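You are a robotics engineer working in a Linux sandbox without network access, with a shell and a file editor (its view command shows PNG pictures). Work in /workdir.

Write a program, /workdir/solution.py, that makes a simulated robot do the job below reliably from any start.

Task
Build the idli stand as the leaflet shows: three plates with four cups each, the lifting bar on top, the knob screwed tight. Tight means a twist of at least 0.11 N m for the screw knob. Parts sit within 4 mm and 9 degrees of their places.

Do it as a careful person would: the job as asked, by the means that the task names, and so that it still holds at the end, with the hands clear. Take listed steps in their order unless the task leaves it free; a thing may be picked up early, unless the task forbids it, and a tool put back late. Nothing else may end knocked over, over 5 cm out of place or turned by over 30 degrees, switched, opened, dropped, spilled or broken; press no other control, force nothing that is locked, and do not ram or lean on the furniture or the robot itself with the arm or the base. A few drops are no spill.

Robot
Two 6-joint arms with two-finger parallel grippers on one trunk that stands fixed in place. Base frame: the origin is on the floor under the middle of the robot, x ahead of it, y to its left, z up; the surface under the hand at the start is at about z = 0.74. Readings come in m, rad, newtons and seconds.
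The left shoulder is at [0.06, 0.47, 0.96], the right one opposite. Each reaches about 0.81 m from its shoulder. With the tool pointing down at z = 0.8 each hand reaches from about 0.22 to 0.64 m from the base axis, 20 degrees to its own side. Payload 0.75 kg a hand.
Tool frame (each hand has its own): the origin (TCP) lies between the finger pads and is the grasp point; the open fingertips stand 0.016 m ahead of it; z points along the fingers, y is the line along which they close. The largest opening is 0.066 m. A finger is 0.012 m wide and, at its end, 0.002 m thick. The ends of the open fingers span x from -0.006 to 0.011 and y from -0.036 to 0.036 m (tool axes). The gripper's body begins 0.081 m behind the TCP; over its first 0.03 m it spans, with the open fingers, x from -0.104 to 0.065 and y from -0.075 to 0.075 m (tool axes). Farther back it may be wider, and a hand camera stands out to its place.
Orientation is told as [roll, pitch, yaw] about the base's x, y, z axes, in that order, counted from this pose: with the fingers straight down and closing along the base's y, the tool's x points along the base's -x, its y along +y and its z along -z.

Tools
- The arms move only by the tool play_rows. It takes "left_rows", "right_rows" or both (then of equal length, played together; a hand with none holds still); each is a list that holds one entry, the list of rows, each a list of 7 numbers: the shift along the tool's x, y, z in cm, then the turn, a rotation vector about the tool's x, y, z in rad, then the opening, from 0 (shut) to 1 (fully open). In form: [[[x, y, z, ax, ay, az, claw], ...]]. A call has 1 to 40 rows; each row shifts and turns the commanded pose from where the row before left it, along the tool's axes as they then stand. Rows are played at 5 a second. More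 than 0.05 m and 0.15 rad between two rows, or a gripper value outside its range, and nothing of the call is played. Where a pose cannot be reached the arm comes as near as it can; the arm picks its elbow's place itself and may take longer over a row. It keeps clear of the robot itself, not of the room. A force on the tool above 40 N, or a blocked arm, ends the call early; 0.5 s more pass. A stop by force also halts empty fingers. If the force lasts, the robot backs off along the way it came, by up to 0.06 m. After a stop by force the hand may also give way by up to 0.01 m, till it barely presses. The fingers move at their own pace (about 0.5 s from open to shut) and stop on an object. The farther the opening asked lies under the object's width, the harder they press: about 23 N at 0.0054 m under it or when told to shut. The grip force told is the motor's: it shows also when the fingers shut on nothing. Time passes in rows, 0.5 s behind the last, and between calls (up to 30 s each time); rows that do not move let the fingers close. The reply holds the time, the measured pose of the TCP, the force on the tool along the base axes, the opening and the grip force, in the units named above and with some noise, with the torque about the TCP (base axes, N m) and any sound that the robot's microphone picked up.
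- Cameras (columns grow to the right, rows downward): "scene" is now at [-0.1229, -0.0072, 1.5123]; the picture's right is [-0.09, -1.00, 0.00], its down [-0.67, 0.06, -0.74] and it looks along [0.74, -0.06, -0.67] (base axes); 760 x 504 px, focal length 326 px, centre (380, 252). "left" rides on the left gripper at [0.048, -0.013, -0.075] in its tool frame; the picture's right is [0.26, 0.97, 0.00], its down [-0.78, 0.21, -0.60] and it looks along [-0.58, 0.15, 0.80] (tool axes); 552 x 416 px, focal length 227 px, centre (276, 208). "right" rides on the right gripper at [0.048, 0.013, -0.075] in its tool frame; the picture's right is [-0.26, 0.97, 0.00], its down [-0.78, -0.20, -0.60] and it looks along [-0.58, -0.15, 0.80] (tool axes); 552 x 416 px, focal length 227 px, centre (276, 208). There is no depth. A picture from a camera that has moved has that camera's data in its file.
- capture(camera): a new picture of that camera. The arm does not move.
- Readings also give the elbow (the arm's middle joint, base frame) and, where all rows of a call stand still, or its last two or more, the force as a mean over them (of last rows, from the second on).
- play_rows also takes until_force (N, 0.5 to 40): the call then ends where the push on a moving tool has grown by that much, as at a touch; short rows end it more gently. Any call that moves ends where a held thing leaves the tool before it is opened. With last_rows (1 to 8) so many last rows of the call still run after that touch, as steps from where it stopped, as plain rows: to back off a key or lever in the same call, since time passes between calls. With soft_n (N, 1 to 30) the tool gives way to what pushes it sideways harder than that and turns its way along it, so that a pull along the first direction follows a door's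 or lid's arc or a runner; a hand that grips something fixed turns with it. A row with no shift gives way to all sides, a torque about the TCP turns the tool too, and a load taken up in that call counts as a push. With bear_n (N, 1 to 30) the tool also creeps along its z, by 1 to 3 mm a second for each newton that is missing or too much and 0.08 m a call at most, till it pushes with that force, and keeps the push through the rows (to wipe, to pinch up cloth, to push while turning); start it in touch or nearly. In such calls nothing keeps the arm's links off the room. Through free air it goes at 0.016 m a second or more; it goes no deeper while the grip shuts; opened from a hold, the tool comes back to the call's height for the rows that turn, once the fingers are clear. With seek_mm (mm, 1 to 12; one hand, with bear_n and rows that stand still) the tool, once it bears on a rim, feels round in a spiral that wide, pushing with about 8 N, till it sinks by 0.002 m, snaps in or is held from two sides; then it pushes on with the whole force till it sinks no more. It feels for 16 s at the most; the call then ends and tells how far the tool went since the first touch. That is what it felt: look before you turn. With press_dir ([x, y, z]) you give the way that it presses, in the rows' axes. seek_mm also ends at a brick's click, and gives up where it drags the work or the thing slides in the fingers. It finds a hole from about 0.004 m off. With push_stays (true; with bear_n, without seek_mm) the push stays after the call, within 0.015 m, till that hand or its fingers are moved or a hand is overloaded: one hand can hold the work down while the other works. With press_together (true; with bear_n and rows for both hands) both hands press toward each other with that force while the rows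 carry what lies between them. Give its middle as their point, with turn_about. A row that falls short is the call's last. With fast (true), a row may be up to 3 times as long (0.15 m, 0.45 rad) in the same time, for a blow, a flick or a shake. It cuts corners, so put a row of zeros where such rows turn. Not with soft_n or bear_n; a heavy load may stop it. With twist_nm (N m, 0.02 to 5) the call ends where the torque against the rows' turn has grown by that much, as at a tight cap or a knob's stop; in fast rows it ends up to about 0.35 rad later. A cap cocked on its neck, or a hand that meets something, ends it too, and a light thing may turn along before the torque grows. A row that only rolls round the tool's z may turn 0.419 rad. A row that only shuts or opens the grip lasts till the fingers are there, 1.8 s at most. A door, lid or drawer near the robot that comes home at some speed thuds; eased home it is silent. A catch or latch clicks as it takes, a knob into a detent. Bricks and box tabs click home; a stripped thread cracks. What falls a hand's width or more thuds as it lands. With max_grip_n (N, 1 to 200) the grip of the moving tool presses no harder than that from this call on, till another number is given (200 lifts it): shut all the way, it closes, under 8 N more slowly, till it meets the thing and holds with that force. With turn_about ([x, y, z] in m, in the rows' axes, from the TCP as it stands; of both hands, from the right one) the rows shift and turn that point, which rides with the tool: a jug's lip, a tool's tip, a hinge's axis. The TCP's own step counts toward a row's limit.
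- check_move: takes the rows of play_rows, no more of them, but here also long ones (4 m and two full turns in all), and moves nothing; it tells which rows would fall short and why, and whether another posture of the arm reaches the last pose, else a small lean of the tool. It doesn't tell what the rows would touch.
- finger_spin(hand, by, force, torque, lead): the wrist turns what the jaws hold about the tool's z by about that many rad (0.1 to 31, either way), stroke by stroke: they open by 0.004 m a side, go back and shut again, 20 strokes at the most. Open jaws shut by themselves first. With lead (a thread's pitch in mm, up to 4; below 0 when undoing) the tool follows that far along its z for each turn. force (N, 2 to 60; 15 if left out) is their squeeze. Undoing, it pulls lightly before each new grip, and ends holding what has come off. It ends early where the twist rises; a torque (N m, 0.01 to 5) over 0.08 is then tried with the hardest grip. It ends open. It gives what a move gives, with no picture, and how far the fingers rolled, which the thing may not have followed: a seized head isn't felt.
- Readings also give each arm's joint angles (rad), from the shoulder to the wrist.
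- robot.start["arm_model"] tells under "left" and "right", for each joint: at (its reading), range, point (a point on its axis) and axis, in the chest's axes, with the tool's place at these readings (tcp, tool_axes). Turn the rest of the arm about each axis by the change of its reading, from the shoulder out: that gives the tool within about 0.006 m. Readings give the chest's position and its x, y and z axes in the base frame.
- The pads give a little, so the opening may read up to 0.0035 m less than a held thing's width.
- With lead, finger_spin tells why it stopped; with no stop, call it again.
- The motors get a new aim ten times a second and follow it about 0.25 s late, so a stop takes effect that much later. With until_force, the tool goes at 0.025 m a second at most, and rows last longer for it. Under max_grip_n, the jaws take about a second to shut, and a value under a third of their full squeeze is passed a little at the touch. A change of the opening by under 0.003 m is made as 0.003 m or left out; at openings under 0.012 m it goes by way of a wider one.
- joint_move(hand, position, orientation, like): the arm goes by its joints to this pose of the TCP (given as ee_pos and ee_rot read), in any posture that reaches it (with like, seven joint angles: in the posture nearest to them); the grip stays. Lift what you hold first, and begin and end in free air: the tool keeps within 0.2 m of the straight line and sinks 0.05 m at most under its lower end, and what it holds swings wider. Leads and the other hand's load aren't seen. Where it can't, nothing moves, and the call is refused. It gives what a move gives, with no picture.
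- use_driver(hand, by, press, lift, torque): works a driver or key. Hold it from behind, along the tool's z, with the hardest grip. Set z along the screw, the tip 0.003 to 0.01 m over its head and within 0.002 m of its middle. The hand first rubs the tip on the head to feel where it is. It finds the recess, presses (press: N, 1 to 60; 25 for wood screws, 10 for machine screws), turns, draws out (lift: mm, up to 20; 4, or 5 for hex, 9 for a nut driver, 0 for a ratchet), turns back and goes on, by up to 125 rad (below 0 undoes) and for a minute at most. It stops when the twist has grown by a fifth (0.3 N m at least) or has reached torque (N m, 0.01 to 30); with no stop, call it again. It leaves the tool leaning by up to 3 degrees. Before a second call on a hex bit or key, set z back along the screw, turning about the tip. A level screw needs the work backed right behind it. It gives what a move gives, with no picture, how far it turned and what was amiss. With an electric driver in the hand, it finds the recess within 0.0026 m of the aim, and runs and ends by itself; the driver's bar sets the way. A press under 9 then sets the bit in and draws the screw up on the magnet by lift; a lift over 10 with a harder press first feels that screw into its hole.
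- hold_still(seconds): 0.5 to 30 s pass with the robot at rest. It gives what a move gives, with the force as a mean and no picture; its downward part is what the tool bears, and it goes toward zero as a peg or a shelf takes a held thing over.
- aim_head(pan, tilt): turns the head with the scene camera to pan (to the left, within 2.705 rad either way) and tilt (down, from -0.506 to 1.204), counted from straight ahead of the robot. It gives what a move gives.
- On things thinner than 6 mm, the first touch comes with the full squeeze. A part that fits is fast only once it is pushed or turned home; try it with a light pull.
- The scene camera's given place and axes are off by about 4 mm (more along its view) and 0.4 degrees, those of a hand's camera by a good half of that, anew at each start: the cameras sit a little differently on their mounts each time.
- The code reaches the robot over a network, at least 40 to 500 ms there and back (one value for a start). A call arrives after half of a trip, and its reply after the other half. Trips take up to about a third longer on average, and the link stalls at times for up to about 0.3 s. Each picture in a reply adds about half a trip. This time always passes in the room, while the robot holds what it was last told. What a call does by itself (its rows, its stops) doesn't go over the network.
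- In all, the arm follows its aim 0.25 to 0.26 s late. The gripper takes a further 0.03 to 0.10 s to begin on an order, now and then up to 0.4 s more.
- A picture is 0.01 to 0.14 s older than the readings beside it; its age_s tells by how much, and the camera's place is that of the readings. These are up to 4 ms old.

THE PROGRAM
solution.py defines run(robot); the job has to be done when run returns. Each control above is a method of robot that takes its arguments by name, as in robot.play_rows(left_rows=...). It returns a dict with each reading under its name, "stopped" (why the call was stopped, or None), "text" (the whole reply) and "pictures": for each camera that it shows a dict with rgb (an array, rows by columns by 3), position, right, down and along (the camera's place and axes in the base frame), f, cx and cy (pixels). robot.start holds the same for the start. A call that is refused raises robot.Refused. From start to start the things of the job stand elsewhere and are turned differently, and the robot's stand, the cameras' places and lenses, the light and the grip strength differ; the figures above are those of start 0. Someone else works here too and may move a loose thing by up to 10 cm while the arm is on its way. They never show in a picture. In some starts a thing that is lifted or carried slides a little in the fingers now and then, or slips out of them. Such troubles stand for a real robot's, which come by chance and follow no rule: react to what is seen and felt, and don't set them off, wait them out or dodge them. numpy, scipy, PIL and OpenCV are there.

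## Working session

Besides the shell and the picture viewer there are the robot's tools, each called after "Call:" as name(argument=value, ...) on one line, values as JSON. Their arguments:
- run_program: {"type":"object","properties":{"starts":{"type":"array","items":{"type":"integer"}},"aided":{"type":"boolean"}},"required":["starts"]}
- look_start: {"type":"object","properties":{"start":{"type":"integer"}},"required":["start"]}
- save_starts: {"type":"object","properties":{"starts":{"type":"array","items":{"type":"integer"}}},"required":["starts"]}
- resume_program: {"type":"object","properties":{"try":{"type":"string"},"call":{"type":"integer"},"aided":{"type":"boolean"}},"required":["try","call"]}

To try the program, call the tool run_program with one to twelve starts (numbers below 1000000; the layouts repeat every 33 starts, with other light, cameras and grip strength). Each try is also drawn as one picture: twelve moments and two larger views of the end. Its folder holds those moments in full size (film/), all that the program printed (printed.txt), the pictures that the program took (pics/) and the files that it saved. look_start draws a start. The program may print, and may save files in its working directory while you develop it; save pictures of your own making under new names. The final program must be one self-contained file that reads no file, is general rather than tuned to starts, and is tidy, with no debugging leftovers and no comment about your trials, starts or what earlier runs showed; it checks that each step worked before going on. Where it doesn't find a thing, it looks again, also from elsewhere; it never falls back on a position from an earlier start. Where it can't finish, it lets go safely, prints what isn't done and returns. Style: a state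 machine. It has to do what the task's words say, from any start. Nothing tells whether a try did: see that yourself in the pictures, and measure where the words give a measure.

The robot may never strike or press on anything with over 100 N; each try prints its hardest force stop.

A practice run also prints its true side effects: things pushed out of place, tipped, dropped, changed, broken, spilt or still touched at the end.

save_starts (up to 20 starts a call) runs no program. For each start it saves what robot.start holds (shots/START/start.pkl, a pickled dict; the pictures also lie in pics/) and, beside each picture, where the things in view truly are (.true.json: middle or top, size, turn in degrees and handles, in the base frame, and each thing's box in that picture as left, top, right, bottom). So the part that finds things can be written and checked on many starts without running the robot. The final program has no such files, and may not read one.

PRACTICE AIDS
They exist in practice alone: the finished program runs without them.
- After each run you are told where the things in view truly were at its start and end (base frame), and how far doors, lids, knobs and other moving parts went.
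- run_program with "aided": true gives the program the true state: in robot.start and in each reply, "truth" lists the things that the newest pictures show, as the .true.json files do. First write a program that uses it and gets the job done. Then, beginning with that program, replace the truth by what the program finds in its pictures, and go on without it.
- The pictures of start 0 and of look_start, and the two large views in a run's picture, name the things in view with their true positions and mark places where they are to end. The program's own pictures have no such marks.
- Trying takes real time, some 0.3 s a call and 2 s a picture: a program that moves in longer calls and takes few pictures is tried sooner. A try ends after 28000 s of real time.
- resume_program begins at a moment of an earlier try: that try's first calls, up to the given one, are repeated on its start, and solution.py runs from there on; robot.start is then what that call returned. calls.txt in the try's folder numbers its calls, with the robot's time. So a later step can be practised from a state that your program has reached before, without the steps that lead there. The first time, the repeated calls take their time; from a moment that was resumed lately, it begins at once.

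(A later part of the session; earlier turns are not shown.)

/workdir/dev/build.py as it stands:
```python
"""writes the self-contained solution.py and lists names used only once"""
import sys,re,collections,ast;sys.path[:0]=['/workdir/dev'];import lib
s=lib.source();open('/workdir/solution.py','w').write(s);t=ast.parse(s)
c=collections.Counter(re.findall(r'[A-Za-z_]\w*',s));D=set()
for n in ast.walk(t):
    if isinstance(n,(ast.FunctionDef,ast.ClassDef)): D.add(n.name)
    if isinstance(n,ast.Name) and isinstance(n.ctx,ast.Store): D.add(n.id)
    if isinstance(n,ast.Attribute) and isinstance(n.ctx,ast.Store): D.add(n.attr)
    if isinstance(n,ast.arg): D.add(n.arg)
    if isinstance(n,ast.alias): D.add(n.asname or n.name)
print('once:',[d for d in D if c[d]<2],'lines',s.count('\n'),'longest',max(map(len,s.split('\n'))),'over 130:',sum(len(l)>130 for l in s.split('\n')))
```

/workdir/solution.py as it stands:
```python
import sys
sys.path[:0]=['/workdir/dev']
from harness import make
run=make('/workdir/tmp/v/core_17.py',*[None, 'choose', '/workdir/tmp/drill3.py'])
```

```bash
cd /workdir && python dev/build.py && cat src/a_base.py src/b_shapes.py
```

```text
once: ['__add__', '__sub__', '__matmul__', '__post_init__'] lines 2161 longest 144 over 130: 10
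"""Builds the idli stand: three plates with four cups each, the lifting bar and the knob.

The parts are found by fitting their outlines to the pictures.  The same fits calibrate the arms, whose
readings are some degrees off.  A state machine (Job) takes the leaflet's steps in order and looks at the
result of each before it goes on.
"""
from copy import copy
from dataclasses import dataclass
from functools import lru_cache
from itertools import product

import cv2
import numpy as np
from scipy.spatial.transform import Rotation

MM = 1e-3
DEG = np.pi / 180
UP = np.array([0., 0., 1.])
TABLE = 0.74
MAT = TABLE + 9 * MM


# ---------------------------------------------------------------- geometry

def unit(v):
    return v / np.maximum(np.linalg.norm(v, axis=-1, keepdims=True), 1e-12)


def wrap(angle, period=2 * np.pi):
    return (angle + period / 2) % period - period / 2


def toward(heading):
    return np.array([np.cos(heading), np.sin(heading), 0.])


def bearing(v):
    return np.arctan2(v[1], v[0])


def skew(v):
    return np.array([[0, -v[2], v[1]], [v[2], 0, -v[0]], [-v[1], v[0], 0]])


def turn(vector):
    return cv2.Rodrigues(np.array(vector, float))[0]


def turn_vector(R):
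    return Rotation.from_matrix(R).as_rotvec()


def rx(angle):
    c, s = np.cos(angle), np.sin(angle)
    return np.array([[1, 0, 0], [0, c, -s], [0, s, c]])


def ry(angle):
    c, s = np.cos(angle), np.sin(angle)
    return np.array([[c, 0, s], [0, 1, 0], [-s, 0, c]])


def rz(angle):
    c, s = np.cos(angle), np.sin(angle)
    return np.array([[c, -s, 0], [s, c, 0], [0, 0, 1]])


class Pose:
    """A place p with axes R."""

    def __init__(self, p=(0, 0, 0), R=np.eye(3)):
        self.p, self.R = np.array(p, float), R

    def __matmul__(self, other):
        return Pose(self.p + self.R @ other.p, self.R @ other.R)

    def __add__(self, shift):
        return Pose(self.p + shift, self.R)

    def __sub__(self, other):
        """The shift and the turn (six numbers, outer axes) that lead from other to this pose."""
        return np.r_[self.p - other.p, turn_vector(self.R @ other.R.T)]

    def moved(self, twist):
        return Pose(self.p + twist[:3], turn(twist[3:]) @ self.R)

    def inverse(self):
        return Pose(-self.p @ self.R, self.R.T)

    def outer(self, points):
        return self.p + np.asarray(points) @ self.R.T

    def inner(self, points):
        return (points - self.p) @ self.R

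    @property
    def axis(self):
        return self.R[:, 2]

    @property
    def yaw(self):
        return bearing(self.R[:, 0])

    @property
    def tilt(self):
        return np.arccos(np.clip(self.R[2, 2], -1, 1))


def carried(origin, point):
    """Matrix that restates a twist about origin as a twist about point."""
    matrix = np.eye(6)
    matrix[:3, 3:] = -skew(point - origin)
    return matrix


def both(R):
    return np.kron(np.eye(2), R)


# ---------------------------------------------------------------- kinematics

DOWN = np.diag([-1., 1., -1.])
UPPER_ARM, FOREARM, HAND = np.array([0.05955, 0, 0.3]), 0.3, 0.2


def tool_axes(heading, lean):
    """Axes of a tool that closes level and whose fingers lean from straight down toward a heading."""
    return rz(heading) @ ry(-lean) @ DOWN


class Chain:
    """The joints of one arm."""

    def __init__(self, side):
        self.sign = 1 if side == 'right' else -1
        self.shoulder = np.array([0.06, -0.47 * self.sign, 0.96])

    def links(self, q):
        """The tool's pose, a point on each joint's axis, and those axes."""
        s = self.sign
        upper = rz(s * q[0]) @ ry(q[1])
        lower = upper @ ry(q[2])
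        rolled = lower @ rz(s * q[3])
        tool = rolled @ ry(q[4]) @ rz(s * q[5])
        elbow = self.shoulder + upper @ UPPER_ARM
        wrist = elbow + FOREARM * lower[:, 2]
        points = np.array([self.shoulder, self.shoulder, elbow, wrist, wrist, wrist])
        axes = np.array([s * UP, upper[:, 1], upper[:, 1], s * lower[:, 2], rolled[:, 1], s * tool[:, 2]])
        return Pose(wrist + HAND * tool[:, 2], tool), points, axes

    def pose(self, q):
        return self.links(q)[0]

    def jacobian(self, q):
        tool, points, axes = self.links(q)
        return np.r_[np.cross(axes, tool.p - points).T, axes.T]

    def torques(self, q, load):
        """The torques that the links' weight and a load (kg) in the hand put on the joints."""
        tool, points, axes = self.links(q)
        centres = np.array([(points[0] + points[2]) / 2, (points[2] + points[3]) / 2,
                            points[3] + 0.09 * tool.axis, tool.p])
        borne = np.array([1.0, 0.9, 0.9, load]) * (np.array([1, 2, 5, 5]) >= np.arange(6)[:, None])
        moments = borne @ centres - borne.sum(1)[:, None] * points
        return 9.81 * (axes[:, 1] * moments[:, 0] - axes[:, 0] * moments[:, 1])

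    def solve(self, pose):
        """The joint angles that give this pose with the elbow up and the wrist not flipped, or None."""
        s, length = self.sign, np.linalg.norm(UPPER_ARM)
        w = pose.p - HAND * pose.axis - self.shoulder
        cosine = (w @ w - length ** 2 - FOREARM ** 2) / (2 * length * FOREARM)
        if abs(cosine) > 1:
            return None
        bend, crank = np.arccos(cosine), np.arctan2(UPPER_ARM[0], UPPER_ARM[2])
        shoulder = (np.arctan2(np.hypot(w[0], w[1]), w[2]) - crank
                    - np.arctan2(FOREARM * np.sin(bend), length + FOREARM * cosine))
        M = (rz(bearing(w)) @ ry(shoulder + bend + crank)).T @ pose.R
        return np.array([s * bearing(w), shoulder, bend + crank, s * np.arctan2(M[1, 2], M[0, 2]),
                         np.arccos(np.clip(M[2, 2], -1, 1)), s * np.arctan2(M[2, 1], -M[2, 0])])


# A finger as three convex pieces (mm, tool axes, y counted outward from the half opening).
FINGER = [MM * np.array(piece) for piece in (
    [[x, y, 16] for x in (-1.5, 7.5) for y in (0, 2)] + [[19.5, y, -37] for y in (3, 22)]
    + [[x, y, -61] for x in (-27, 19) for y in (7, 26)],
    [[17 + 10 * np.cos(a), y, -50.5 + 10 * np.sin(a)] for a in np.arange(8) * np.pi / 4 for y in (6, 26)],
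    [[x, y, z] for x in (-27, 19) for y in (7, 26) for z in (-61, -81)])]


def fingers(gap):
    return [(piece + [0, gap / 2, 0]) * [1, side, 1] for piece in FINGER for side in (1, -1)]


# ---------------------------------------------------------------- the parts' shapes

def cylinders(pose, solids):
    """Rows of middle, axis, radius and half height for solids given as x, y, radius, bottom, top."""
    middles = pose.outer(np.c_[solids[:, :2], solids[:, 3:].mean(1)])
    return np.c_[middles, np.tile(pose.axis, (len(solids), 1)), solids[:, 2], (solids[:, 4] - solids[:, 3]) / 2]


def split(points, solids):
    """Each point's height along each cylinder and its offset across it."""
    offsets = points[:, None] - solids[:, :3]
    heights = (offsets * solids[:, 3:6]).sum(2)
    return heights, offsets - heights[..., None] * solids[:, 3:6]


def hidden(points, eye, solids, skin):
    """Tells which points are hidden from the eye by cylinders made smaller by skin."""
    (h0, r0), (h1, r1) = split(points, solids), split(eye[None], solids)
    half, rise, run = solids[:, 7] - skin, h1 - h0 + 1e-12, r1 - r0
    a, b = (-half - h0) / rise, (half - h0) / rise
    enter, leave = np.maximum(np.minimum(a, b), 0), np.minimum(np.maximum(a, b), 1)
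    nearest = np.clip(-(r0 * run).sum(2) / ((run * run).sum(2) + 1e-12), enter, leave)
    inside = np.linalg.norm(r0 + nearest[..., None] * run, axis=2) < solids[:, 6] - skin
    return (inside & (enter < leave)).any(1)


def clearance(points, solids):
    """Each point's distance from the nearest cylinder, below zero inside."""
    heights, across = split(points, solids)
    a, b = np.linalg.norm(across, axis=2) - solids[:, 6], np.abs(heights) - solids[:, 7]
    return (np.hypot(np.maximum(a, 0), np.maximum(b, 0)) + np.minimum(np.maximum(a, b), 0)).min(1)


def ring(radius, z, count, weight=1., x=0., y=0.):
    """Rows of point, tangent and weight along a level circle (mm)."""
    a = (np.arange(count) + 0.5) * 2 * np.pi / count
    return np.c_[x + radius * np.cos(a), y + radius * np.sin(a), z + 0 * a, -np.sin(a), np.cos(a), 0 * a, weight + 0 * a]


def line(start, end, count, weight=1.):
    span = np.subtract(end, start)
    points = start + (np.arange(count)[:, None] + 0.5) / count * span
    return np.c_[points, np.tile([*unit(span), weight], (count, 1))]


def square(half, z, count, weight=1.):
    corners = [rz(k * np.pi / 2) @ [half, half, z] for k in range(5)]
    return np.concatenate([line(a, b, count, weight) for a, b in zip(corners, corners[1:])])


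@dataclass(eq=False)
class Shape:
    """A kind of part, in mm, with the origin under its middle."""

    name: str
    period: float       # the turn after which it looks the same, 0 if it is round
    mass: float
    edges: list         # fixed curves
    solids: list        # x, y, radius, bottom, top of cylinders that hide edges and have to be kept clear of
    slop: tuple         # how far a fit may be off for want of a better model: mm, tilt and turn in degrees
    sure: float         # the quality from which on a fit counts
    cones: list = ()    # bottom radius, bottom, top radius, top, points, weight
    boxes: list = ()    # middle, half sizes, spacing of points, weight of inner edges
    sunk: list = ()     # curves inside, seen through the open top
    tilts: tuple = (0,)
    dark: bool = False

    def __post_init__(self):
        self.edges, self.solids = np.concatenate(self.edges), MM * np.array(self.solids, float)
        self.height = self.solids[:, 4].max()
        self.radius = (np.hypot(*self.solids[:, :2].T) + self.solids[:, 2]).max()

    def lowest(self, pose):
        solids = cylinders(pose, self.solids)
        return (solids[:, 2] - solids[:, 7] * abs(pose.axis[2]) - solids[:, 6] * np.sin(pose.tilt)).min()

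    def resting(self, place, R):
        """The pose with these axes in which the part lies on a surface, its middle over place."""
        pose = Pose(place - self.height / 2 * R[:, 2], R)
        return pose + (place[2] - self.lowest(pose)) * UP

    def attitudes(self, tilt):
        """Axes for all the ways in which the part may be turned at a tilt (degrees) about its x axis."""
        span, step = 6.28 if tilt % 180 else self.period or 0.1, 7.5 if self is BAR or tilt == 0 else 22.5
        return [rz(angle) @ rx(tilt * DEG) for angle in np.arange(0, span, step * DEG)]

    def flanks(self, eye):
        for r0, z0, r1, z1, count, weight in self.cones:
            level = r0 + (r1 - r0) * (eye[2] - z0) / (z1 - z0)
            if abs(level) < np.hypot(eye[0], eye[1]):
                for side in (1, -1):
                    out = toward(bearing(eye) + side * np.arccos(level / np.hypot(eye[0], eye[1])))
                    yield line(r0 * out + z0 * UP, r1 * out + z1 * UP, count, weight)

    def box_edges(self, eye):
        for middle, half, spacing, inner in self.boxes:
            for along in range(3):
                a, b, span = (along + 1) % 3, (along + 2) % 3, np.eye(3)[along] * (half[along] - 1)
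                for i, j in ((1, 1), (1, -1), (-1, 1), (-1, -1)):
                    faces = int(i * (eye[a] - middle[a]) > half[a]) + int(j * (eye[b] - middle[b]) > half[b])
                    count = int(2 * half[along] / spacing)
                    if faces and count:
                        centre = middle + i * half[a] * np.eye(3)[a] + j * half[b] * np.eye(3)[b]
                        yield line(centre - span, centre + span, count, 1. if faces == 1 else inner)

    def sunk_edges(self, eye):
        top = self.height / MM
        for rows in self.sunk if eye[2] > top else ():
            exits = rows[:, :2] + (eye[:2] - rows[:, :2]) * (top - rows[:, 2:3]) / (eye[2] - rows[:, 2:3])
            yield rows[np.linalg.norm(exits, axis=1) < 0.9 * self.radius / MM]

    def outline(self, pose, eye):
        """Points, tangents and weights of the edges that the part at this pose shows to the eye."""
        local, solids = pose.inner(eye), cylinders(Pose(), self.solids)
        rows = np.concatenate([self.edges, *self.flanks(local / MM), *self.box_edges(local / MM)])
        if self.dark:
            rays = unit(MM * rows[:, :3] - local)
            behind, aside = MM * rows[:, :3] + 0.03 * rays, 2.2 * MM * unit(np.cross(rays, rows[:, 3:6]))
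            rows[hidden(behind + aside, local, solids, 0) & hidden(behind - aside, local, solids, 0), 6] *= 0.15
        rows = np.concatenate([rows[~hidden(MM * rows[:, :3], local, solids, 0.4 * MM)], *self.sunk_edges(local / MM)])
        return pose.outer(MM * rows[:, :3]), rows[:, 3:6] @ pose.R.T, rows[:, 6]


class Stack:
    """Parts that are put together, as one shape with the first one's origin."""

    def __init__(self, parts):
        self.members = [(part.shape, parts[0].pose().inverse() @ part.pose()) for part in parts]
        self.height, self.dark = parts[0].shape.height, False

    def outline(self, pose, eye):
        solids, shown = [cylinders(pose @ local, shape.solids) for shape, local in self.members], []
        for k, (shape, local) in enumerate(self.members):
            edges = shape.outline(pose @ local, eye)
            covered = hidden(edges[0], eye, np.concatenate([np.zeros((0, 8)), *solids[:k], *solids[k + 1:]]), -0.5 * MM)
            shown.append([column[~covered] for column in edges])
        return [np.concatenate(column) for column in zip(*shown)]


HOLES = [48 * toward(np.pi / 4 + k * np.pi / 2) for k in range(4)]

STAND = Shape('stand', np.pi / 2, 0, slop=(0.25, 0.2, 8), sure=0.45,
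              edges=[ring(69.7, 4.6, 72), ring(11.7, 25, 16, 0.6), ring(14, 6.6, 16, 0.6), square(4.9, 183, 2, 0.7)],
              solids=[(0, 0, 69.7, 0, 4.6), (0, 0, 12, 4, 25), (0, 0, 5.2, 24, 183), (0, 0, 3, 182, 202)],
              cones=[(14, 7, 11.7, 25, 4, 0.7), (2.9, 188, 2.9, 201, 4, 1), (4.9, 183, 2.9, 188, 2, 0.7)],
              boxes=[((0, 0, 104), (4.9, 4.9, 79), 6, 0.6)])
PLATE = Shape('plate', np.pi / 2, 0.05, slop=(0.25, 0.3, 0.2), sure=0.5,
              edges=[ring(76, 3, 72), square(5.3, 50, 2), ring(11, 50, 14, 0.5)] + [ring(20.5, 3, 24, 1, x, y) for x, y, _ in HOLES],
              solids=[(0, 0, 76, 0, 3), (0, 0, 11, 2, 50)],
              cones=[(11, 5, 11, 48, 8, 1)])
CUP = Shape('cup', 0, 0.02, slop=(0.3, 1, 1), sure=0.5, tilts=(0, 64, 180),
            edges=[ring(24.15, 32, 48), ring(24.5, 18, 36, 0.4), ring(16.8, 1.6, 24, 0.5)], sunk=[ring(21.5, 22, 40, 0.7)],
            solids=[(0, 0, 24.5, 18, 32), (0, 0, 18.3, 8, 19), (0, 0, 16.7, 0, 9)],
            cones=[(24.5, 18, 24.5, 32, 5, 1), (16.8, 1.6, 20.1, 18, 5, 0.8)])
BAR = Shape('bar', np.pi, 0.02, slop=(0.4, 2, 0.5), sure=0.4, tilts=(0, 90), dark=True,
            edges=[ring(11.7, 13, 20), ring(11.7, 0, 20), square(5.3, 13, 3, 1.5), square(5.3, 0, 3, 1.5)],
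            solids=[(0, 0, 11.7, 0, 13)] + [(x, 0, 7.5, 2, 11.5) for x in (-41, -32, -23, -14, 14, 23, 32, 41)],
            boxes=[((x, 0, 6.8), (18, 8.1, 5), 3, 0.3) for x in (-29.4, 29.4)])
KNOB = Shape('knob', 0, 0.01, slop=(0.4, 2, 1), sure=0.39, tilts=(0, 52, 180, 90), dark=True,
             edges=[ring(14, 26, 32), ring(16, 22, 32), ring(16, 11, 32), ring(8.3, 0, 16, 0.7)],
             solids=[(0, 0, 16, 11, 22), (0, 0, 14, 21, 26), (0, 0, 8.3, 0, 12)],
             cones=[(16, 11, 16, 22, 4, 1), (16, 22, 14, 26, 2, 1), (8.3, 0, 8.3, 11, 3, 1)])
```

```bash
cd /workdir && cat src/d_estimate.py src/e_room.py
```

```text
# ---------------------------------------------------------------- what is known about the room and the arms

def spread(*sigmas):
    """Covariance of a pose from the standard deviations of x, y, z (mm) and of the turns about them (degrees)."""
    return np.diag((np.array(sigmas) * np.repeat([MM, DEG], 3)) ** 2)


class Estimate:
    """One Kalman filter over the arms' errors, the cameras' mounts and the parts' poses."""

    def __init__(self):
        self.covariance, self.members = np.zeros((0, 0)), []

    def enrol(self, member, doubt):
        member.span = slice(len(self.covariance), len(self.covariance) + len(doubt))
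        self.covariance = np.pad(self.covariance, (0, len(doubt)))
        self.members.append(member)
        self.fade(member.span, 0, doubt)

    def fade(self, span, keep, added):
        self.covariance[span] *= keep
        self.covariance[:, span] *= keep
        self.covariance[span, span] += added

    def blank(self):
        return np.zeros((6, len(self.covariance)))

    def correct(self, rows, values, limit):
        """Takes in rows @ change = values (unit noise), unless that is more surprising than limit."""
        cross = self.covariance @ rows.T
        inverse = np.linalg.inv(rows @ cross + np.eye(len(values)))
        if values @ inverse @ values > limit:
            return False
        change = cross @ inverse @ values
        self.covariance -= cross @ inverse @ cross.T
        self.covariance = (self.covariance + self.covariance.T) / 2
        for member in self.members:
            member.adjust(change[member.span])
        return True


class Wrist:
    """Where an arm's tool truly is, given its joint readings.

    The unknowns are the joints' zero errors, their bending under load, a shift of the whole arm, and a small
    rest that changes with the posture.
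    """

    REST = spread(0.45, 0.45, 0.45, 0.15, 0.15, 0.15)

    def __init__(self, estimate, chain, q):
        self.estimate, self.chain, self.q, self.seen_at, self.load = estimate, chain, q, q, 0.
        self.errors = np.zeros(19)
        sigmas = np.r_[DEG * np.array([0.6, 0.5, 0.5, 2, 2, 4]), 0.001, 0.0015, 0.004, 0.004, [2.5 * MM] * 3]
        estimate.enrol(self, np.diag(np.r_[sigmas ** 2, np.diag(self.REST)]))

    def adjust(self, change):
        self.errors += change

    def slack(self, q):
        return self.errors[:6] + np.r_[0, self.errors[6:10], 0] * self.chain.torques(q, self.load)

    def pose(self, q=None):
        q = self.q if q is None else q
        return (self.chain.pose(q + self.slack(q)) + self.errors[10:13]).moved(self.errors[13:])

    def reading(self, pose):
        """The joint readings at which the tool truly has this pose, or None."""
        q = self.chain.solve(pose.moved(-self.errors[13:]) + -self.errors[10:13])
        return None if q is None else q - self.slack(q - self.errors[:6])

    def slopes(self, point):
        jacobian, matrix = self.chain.jacobian(self.q + self.slack(self.q)), self.estimate.blank()
        bending = (jacobian * self.chain.torques(self.q, self.load))[:, 1:5]
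        matrix[:, self.span] = carried(self.pose().p, point) @ np.c_[jacobian, bending, np.eye(6, 3), np.eye(6)]
        return matrix

    def age(self):
        """Lets the posture's own error fade by how far the arm has moved since its last picture."""
        keep = np.exp(-0.05 - np.linalg.norm(self.q - self.seen_at) / 0.6)
        self.errors[13:] *= keep
        self.estimate.fade(slice(self.span.stop - 6, self.span.stop), keep, (1 - keep ** 2) * self.REST)
        self.seen_at = self.q


class Body:
    """Something with an estimated pose, at rest in the room or riding on a carrier (a wrist or another body)."""

    def __init__(self, estimate, local, doubt, carrier=None):
        self.estimate, self.local, self.carrier = estimate, local, carrier
        estimate.enrol(self, doubt)

    def adjust(self, change):
        self.local = self.local.moved(change)

    def frame(self):
        return self.carrier.pose() if self.carrier else Pose()

    def pose(self):
        return self.frame() @ self.local

    def slopes(self, point):
        matrix = self.carrier.slopes(point) if self.carrier else self.estimate.blank()
        matrix[:, self.span] = carried(self.pose().p, point) @ both(self.frame().R)
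        return matrix

    def reset(self, pose, doubt, carrier=None):
        """Forgets all about the body but that it is near this pose."""
        self.carrier = carrier
        self.local = self.frame().inverse() @ pose
        self.estimate.fade(self.span, 0, both(self.frame().R.T) @ doubt @ both(self.frame().R))

    def loosen(self, doubt):
        self.estimate.fade(self.span, 1, both(self.frame().R.T) @ doubt @ both(self.frame().R))


class Camera(Body):
    gap = None

    def blinds(self):
        """Convex pieces that stand in the camera's way."""
        return [self.frame().outer(piece) for piece in fingers(self.gap)] if self.carrier else []


class Part(Body):
    """A part is known once it has been sighted, proven when its sightings add up, joined when it is built in."""

    def __init__(self, estimate, shape):
        super().__init__(estimate, Pose(), np.eye(6))
        self.shape, self.known, self.joined, self.credit = shape, False, False, 0.
        self.last_place, self.failed_grips = None, []

    @property
    def proven(self):
        return self.credit >= 1

    @proven.setter
    def proven(self, sure):
        self.credit = float(sure)

    def middle(self):
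        return self.pose().outer(self.shape.height / 2 * UP)

    def solids(self):
        return cylinders(self.pose(), self.shape.solids)

    def rides_on(self, other):
        return self is other or isinstance(self.carrier, Part) and self.carrier.rides_on(other)

    def relative_slopes(self, camera):
        point = self.pose().p
        return self.slopes(point) - camera.slopes(point)

    def doubt(self, camera):
        """Covariance of the pose as this camera would see it."""
        slopes = self.relative_slopes(camera)
        return slopes @ self.estimate.covariance @ slopes.T

    def take_in(self, fit, view, limit):
        """Uses a fit to improve all estimates; refuses one that contradicts them."""
        pose = self.pose()
        found = self.nearest_twin(view.camera.pose() @ view.pose.inverse() @ fit.pose)
        u, strengths, v = np.linalg.svd(fit.rows, full_matrices=False)
        rows = strengths[:, None] * v
        (shift, tilt, spin), ray = self.shape.slop, self.middle() - view.pose.p
        depth = np.r_[ray * np.linalg.norm(ray) * 0.25 / (view.focal * self.shape.radius), 0, 0, 0]
        slop = spread(shift, shift, shift, tilt, tilt, spin) + np.outer(depth, depth)
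        soften = np.linalg.inv(np.linalg.cholesky(np.eye(6) + rows @ slop @ rows.T))
        values = u.T @ fit.values + rows @ (found - pose)
        return self.estimate.correct(soften @ rows @ self.relative_slopes(view.camera), soften @ values, limit)

    def nearest_twin(self, pose):
        """Of the poses in which the part looks the same as in this one, the nearest to its own."""
        M = pose.R.T @ self.pose().R
        angle, period = np.arctan2(M[1, 0] - M[0, 1], M[0, 0] + M[1, 1]), self.shape.period
        return Pose(pose.p, pose.R @ rz(np.round(angle / period) * period if period else angle))


FLAT = spread(10, 10, 0.1, 0.03, 0.03, 25)
LOOSE = spread(8, 8, 4, 10, 10, 12)
SNUG = spread(0.7, 0.7, 0.4, 1.2, 1.2, 3)
FAINT, CLEAR, PLAIN = 0.75, 1.12, 1.3       # qualities of a fit, as shares of the shape's own measure


class Room:
    """The mats and the parts, as far as they have been seen."""

    def __init__(self):
        self.estimate, self.mats, self.front, self.back = Estimate(), [], 0.2, 0.9
        shapes = [STAND] + [PLATE] * 3 + [BAR, KNOB] + [CUP] * 12
        self.parts = [Part(self.estimate, shape) for shape in shapes]
        self.stand, self.bar, self.knob = self.parts[0], self.parts[4], self.parts[5]

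    def loose(self, shape):
        return [part for part in self.parts if part.shape is shape and part.known and not part.carrier]

    def missing(self, shape):
        return [part for part in self.parts if part.shape is shape and not part.known]

    def built(self):
        """The stand and what is on it."""
        return [part for part in self.parts if part.known and part.rides_on(self.stand)]

    def solids(self, *without):
        kept = [part.solids() for part in self.parts if part.known and part not in without]
        return np.concatenate([np.zeros((0, 8)), *kept])

    def find_mats(self, view):
        """Finds the green and the blue mat; each is kept as its least and greatest x and y."""
        xs, ys = np.arange(0.15, 0.9, 0.002), np.arange(-0.65, 0.65, 0.002)
        grid = np.stack(np.meshgrid(xs, ys, [MAT], indexing='ij'), -1)[:, :, 0]
        plan = sample(view.image, view.project(grid))
        red, green, blue = np.moveaxis(plan / np.median(plan[plan.min(2) > 130], axis=0), 2, 0)
        self.mats = []
        for mask in ((green > 1.2 * red) & (green > 1.12 * blue), (blue > 1.5 * red) & (blue > 1.15 * green)):
            mask = cv2.morphologyEx(np.uint8(mask & (green > 0.15)), cv2.MORPH_OPEN, np.ones((2, 2)))
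            count, labels = cv2.connectedComponents(cv2.dilate(mask, np.ones((15, 15))))
            sizes = np.bincount(labels[mask > 0], minlength=count)
            if sizes.max() > 2000:
                i, j = np.nonzero((labels == sizes.argmax()) & (mask > 0))
                self.mats.append(np.percentile(np.c_[xs[i], ys[j]], [0.1, 99.9], axis=0))
        if len(self.mats) == 2:
            self.front, self.back = min(low[0] for low, _ in self.mats), max(high[0] for _, high in self.mats)
        return len(self.mats) == 2

    def inside_mat(self, point):
        """How far a point lies inside a mat's edge, below zero outside."""
        return max(min(*(point[:2] - low), *(high - point[:2])) for low, high in self.mats)

    def gap_middle(self):
        return (self.mats[0][0, 1] + self.mats[1][1, 1]) / 2

    def surface(self, point):
        return np.r_[point[:2], MAT if self.inside_mat(point) > 0 else TABLE]

    def deck(self):
        """The middle of the top plate's upper face, or of that of the stand's foot."""
        return max((part.pose().p for part in self.built() if part.shape in (STAND, PLATE)), key=lambda p: p[2]) + 0.003 * UP

    def over_stand(self, point, radius=0.085):
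        return self.stand.known and np.linalg.norm((point - self.stand.pose().p)[:2]) < radius

    def rests(self, shape, pose):
        """Tells whether a part at this pose would lie on the table, a mat or the stand."""
        if shape is not STAND and self.over_stand(pose.p):
            return shape.lowest(pose) > self.deck()[2] - 0.022
        inside = self.inside_mat(pose.p)
        low, high = MAT if inside > shape.radius else TABLE, MAT if inside > -shape.radius else TABLE
        return low - 0.006 < shape.lowest(pose) < high + 0.006

    def is_vacant(self, shape, pose, solids):
        """Tells whether a part could be at this pose without being in the leaflet or in another part."""
        points = pose.outer([0.15 * shape.height * UP, 0.5 * shape.height * UP])
        in_leaflet = pose.p[0] > self.back + 0.04 and abs(pose.p[1] - self.gap_middle()) < 0.16
        return not in_leaflet and (not len(solids) or clearance(points, solids).min() > 0.007)

    def accept(self, part, fit, view):
        """Takes in a good fit.  A single part that isn't where it was thought to be starts anew where it is seen."""
        if part.known and part.take_in(fit, view, 35):
            return self.note(part, fit, view)
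        if part.joined:
            if fit.quality < PLAIN * part.shape.sure or np.linalg.norm(part.middle() - view.pose.p) > 0.22:
                return False
            self.stand.loosen(spread(3, 3, 0, 0, 0, 4))
            return part.take_in(fit, view, 25) and self.note(part, fit, view)
        seen = view.camera.pose() @ view.pose.inverse() @ fit.pose
        if part is self.stand:
            seen = Pose([*seen.p[:2], TABLE], rz(seen.yaw))
        elif part.known and not part.carrier and self.rests(part.shape, part.pose()) and not self.rests(part.shape, seen):
            return False
        elif part is self.bar and seen.tilt > 60 * DEG and seen.axis @ part.pose().axis < 0:
            seen = seen @ Pose(BAR.height * UP, rx(np.pi))
        part.reset(part.nearest_twin(seen) if part.known else seen, FLAT if part is self.stand else LOOSE, part.carrier)
        part.known, part.proven = True, part.known and part.proven
        part.take_in(fit, view, 35)
        return self.note(part, fit, view)

    def note(self, part, fit, view):
        """Counts a sighting toward the part's proof, unless it is that of another part."""
        view.pose = view.camera.pose()
        if not part.carrier and self.has_double(part.shape, part.pose(), part):
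            part.known = False
            return False
        if not part.proven and view.camera.carrier and fit.share > 0.45 and np.linalg.norm(part.pose().p - view.pose.p) < 0.3:
            part.credit += (fit.quality / part.shape.sure - 0.65) / (PLAIN - 0.65)
            if part.proven and not part.carrier:
                self.ground(part)
        if part.proven:
            part.last_place = part.middle()
        return True

    def has_double(self, shape, pose, but=None):
        """Tells whether another part of this shape is at about this pose."""
        middle = pose.outer(shape.height / 2 * UP)
        return any(np.linalg.norm(part.middle() - middle) < 0.028
                   for part in self.parts if part.known and part.shape is shape and part is not but)

    def ground(self, part):
        """Uses that a part which is seen to stand flat on a mat or the table does so exactly."""
        pose = part.pose()
        miss = Pose(self.surface(pose.p), rz(pose.yaw)) - pose
        if abs(self.inside_mat(pose.p)) > 0.025 and abs(miss[2]) < 0.004 and pose.tilt < 4 * DEG:
            sigmas = np.array([0.3 * MM, 0.3 * DEG, 0.3 * DEG])
            self.estimate.correct(part.slopes(pose.p)[2:5] / sigmas[:, None], miss[2:5] / sigmas, 16)

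    def weigh_attitudes(self, part, views):
        """Lays a loose part in that one of its resting attitudes which fits all the views best."""
        def fitted(pose):
            for reaches in ((8, 5, 3), (4, 3, 2)):
                fits = [view.refine(shape, pose, spread(3, 3, 0.7, 1.5, 1.5, 8), solids, reaches) for view in views]
                pose = pose.moved(np.mean([fit.pose - pose for fit in fits], axis=0))
            return np.mean([view.refine(shape, pose, SNUG, solids, (2, 1.5)).quality for view in views]), pose

        shape, solids, place = part.shape, self.solids(part), self.surface(part.middle())
        poses = [shape.resting(place, R) for tilt in shape.tilts for R in shape.attitudes(tilt)]
        quality, pose = max(map(fitted, poses), key=lambda item: item[0] + 0.02 * (item[1].tilt < 0.2))
        if quality > fitted(part.pose())[0] - 0.04:
            part.reset(pose, spread(1.5, 1.5, 1, 1.5, 1.5, 6))
            part.proven = part.proven or quality > shape.sure

    def check(self, view, part, expected):
        """Looks for a known part where it should be.  Tells True if it is seen, False if it is clearly not there.

        For a part that is being handled or examined, a faint outline in the right place will do.
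        """
        shape, solids = part.shape, self.solids(part)
        share = view.visible(shape, part.pose(), solids)[4]
        if share < 0.25:
            return None
        fit = view.locate(shape, part.pose(), 2 * part.doubt(view.camera) + spread(1, 1, 1, 1, 1, 1), solids)
        if fit.quality > shape.sure and fit.share > 0.2 and self.accept(part, fit, view):
            return True
        in_place = expected and fit.share > 0.2 and np.linalg.norm(fit.pose.p - part.pose().p) < 0.005
        if in_place and fit.quality > FAINT * shape.sure and part.take_in(fit, view, 20):
            return self.note(part, fit, view)
        return False if fit.quality < 0.55 * shape.sure * min(share / 0.6, 1) else None

    def find_stand(self, view):
        """Looks for the stand, with all that is on it, round about its last place; tells whether it was found."""
        stack, last, solids = Stack(self.built()), self.stand.pose(), self.solids(*self.built())
        poses = [Pose(last.p + [x, y, 0], rz(last.yaw + turned * DEG))
                 for x, y in product((0, -0.08, 0.08), repeat=2) for turned in range(-40, 41, 10)]
        fits = [view.refine(stack, pose, FLAT, solids) for pose in [last, *view.scan(stack, poses, 0.04, 8)]]
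        best = max(fits, key=lambda fit: fit.evidence)
        shift, turned = np.linalg.norm(best.pose.p - last.p), abs(wrap(best.pose.yaw - last.yaw))
        if best.quality < 0.35 or best.share < (0.08 if shift < 0.006 else 0.4):
            return False
        if shift > 0.006 or self.stand.joined and turned > 6 * DEG:
            self.stand.reset(Pose([*best.pose.p[:2], TABLE], rz(best.pose.yaw)), FLAT / 9)
        return True

    def unexplained(self, view):
        seen = [view.visible(part.shape, part.pose(), self.solids(part)) for part in self.parts if part.known and part.proven]
        return view.unexplained([edges[1:3] for edges in seen])

    def admit(self, shape, fit, view):
        """Takes a fit as the first sighting of the missing part that was last nearest to it."""
        part = min(self.missing(shape), key=lambda part: np.linalg.norm(part.pose().p - fit.pose.p))
        part.carrier = None
        self.accept(part, fit, view)

    def discover(self, view, shape, low, high, tilts, least=CLEAR):
        """Looks for the parts of a shape whose places are not known, between two corners of the table."""
        if not self.missing(shape):
            return
        centres = [np.array([x, y, TABLE]) for x in np.arange(max(low[0], self.front - 0.06) + 0.04, high[0] + 0.04, 0.08)
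                   for y in np.arange(low[1] + 0.04, high[1] + 0.04, 0.08)]
        places = [centre if shape is STAND else self.surface(centre) for centre in centres
                  if not view.camera.carrier or np.linalg.norm(centre - view.pose.p) < 0.31 + shape.radius]
        rest, count = self.unexplained(view), 2 * len(self.missing(shape)) + 4
        fits = [fit for tilt in tilts for fit in self.candidates(rest, shape, places, tilt, count)]
        for fit in sorted(fits, key=lambda fit: 0.25 * (fit.pose.tilt > 0.6) - fit.evidence):
            good = fit.quality > least * shape.sure and fit.share > 0.45 and self.rests(shape, fit.pose)
            if good and self.missing(shape) and rest.has_tone(shape, fit.pose) and self.is_vacant(shape, fit.pose, self.solids()):
                self.admit(shape, fit, view)

    def discover_on_stand(self, view, shape, seats):
        """Looks for a missing part that has fallen into one of the seats (poses), or lies astray on the stand."""
        solids, deck, rest = self.solids(), self.deck(), self.unexplained(view)
        poses = [shape.resting(deck + rise * UP, R) for rise in (-0.01, 0, 0.012) for tilt in (25, *shape.tilts) for R in shape.attitudes(tilt)]
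        fits = [(rest.locate(shape, seat, SNUG, solids), 1.3) for seat in seats]
        fits += [(rest.locate(shape, seat + 0.008 * UP, LOOSE, solids), 1) for seat in seats]
        fits += [(rest.refine(shape, pose, LOOSE / 4, solids), 1) for pose in rest.scan(shape, poses, 0.07, 20)]
        for fit, _ in sorted(fits, key=lambda item: -item[0].evidence * item[1]):
            good = fit.quality > 0.9 * shape.sure and fit.share > 0.4 and self.rests(shape, fit.pose)
            if good and not self.has_double(shape, fit.pose) and rest.has_tone(shape, fit.pose):
                return self.admit(shape, fit, view)

    def candidates(self, view, shape, places, tilt, count):
        """Fits of a shape that lies at a tilt (degrees) near one of the places."""
        solids, middles = self.solids(), np.zeros((0, 3))
        for pose in view.scan(shape, [shape.resting(place, R) for place in places for R in shape.attitudes(tilt)], 0.04, 30 * count):
            pose = pose if shape is STAND else self.settled(shape, pose, view)
            middle = pose.outer(shape.height / 2 * UP)
            twins = np.sum(np.linalg.norm(middles - middle, axis=1) < 0.02)
            if len(middles) < count and twins < 3 and view.has_tone(shape, pose) and self.is_vacant(shape, pose, solids):
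                middles = np.r_[middles, [middle]]
                if shape is STAND:
                    yield view.refine(shape, pose, FLAT, solids)
                elif view.camera.carrier and abs(self.inside_mat(pose.p)) < shape.radius and not twins:
                    yield view.locate(shape, pose, spread(4, 4, 3, 12, 12, 6), solids)
                else:
                    yield view.refine(shape, pose, LOOSE / 4, solids)

    def settled(self, shape, pose, view):
        """The pose moved along the line of sight till the part lies on the surface that is under it."""
        ray = pose.p - view.pose.p
        return pose + ray / ray[2] * (self.surface(pose.p)[2] - shape.lowest(pose))
```

```bash
cd /workdir && cp solution.py tmp/v/standalone_034.py && python -c "import ast;ast.parse(open('solution.py').read())" && grep -n "open(\|import os\|pickle\|truth" solution.py | head
```

```text
(no output)
```

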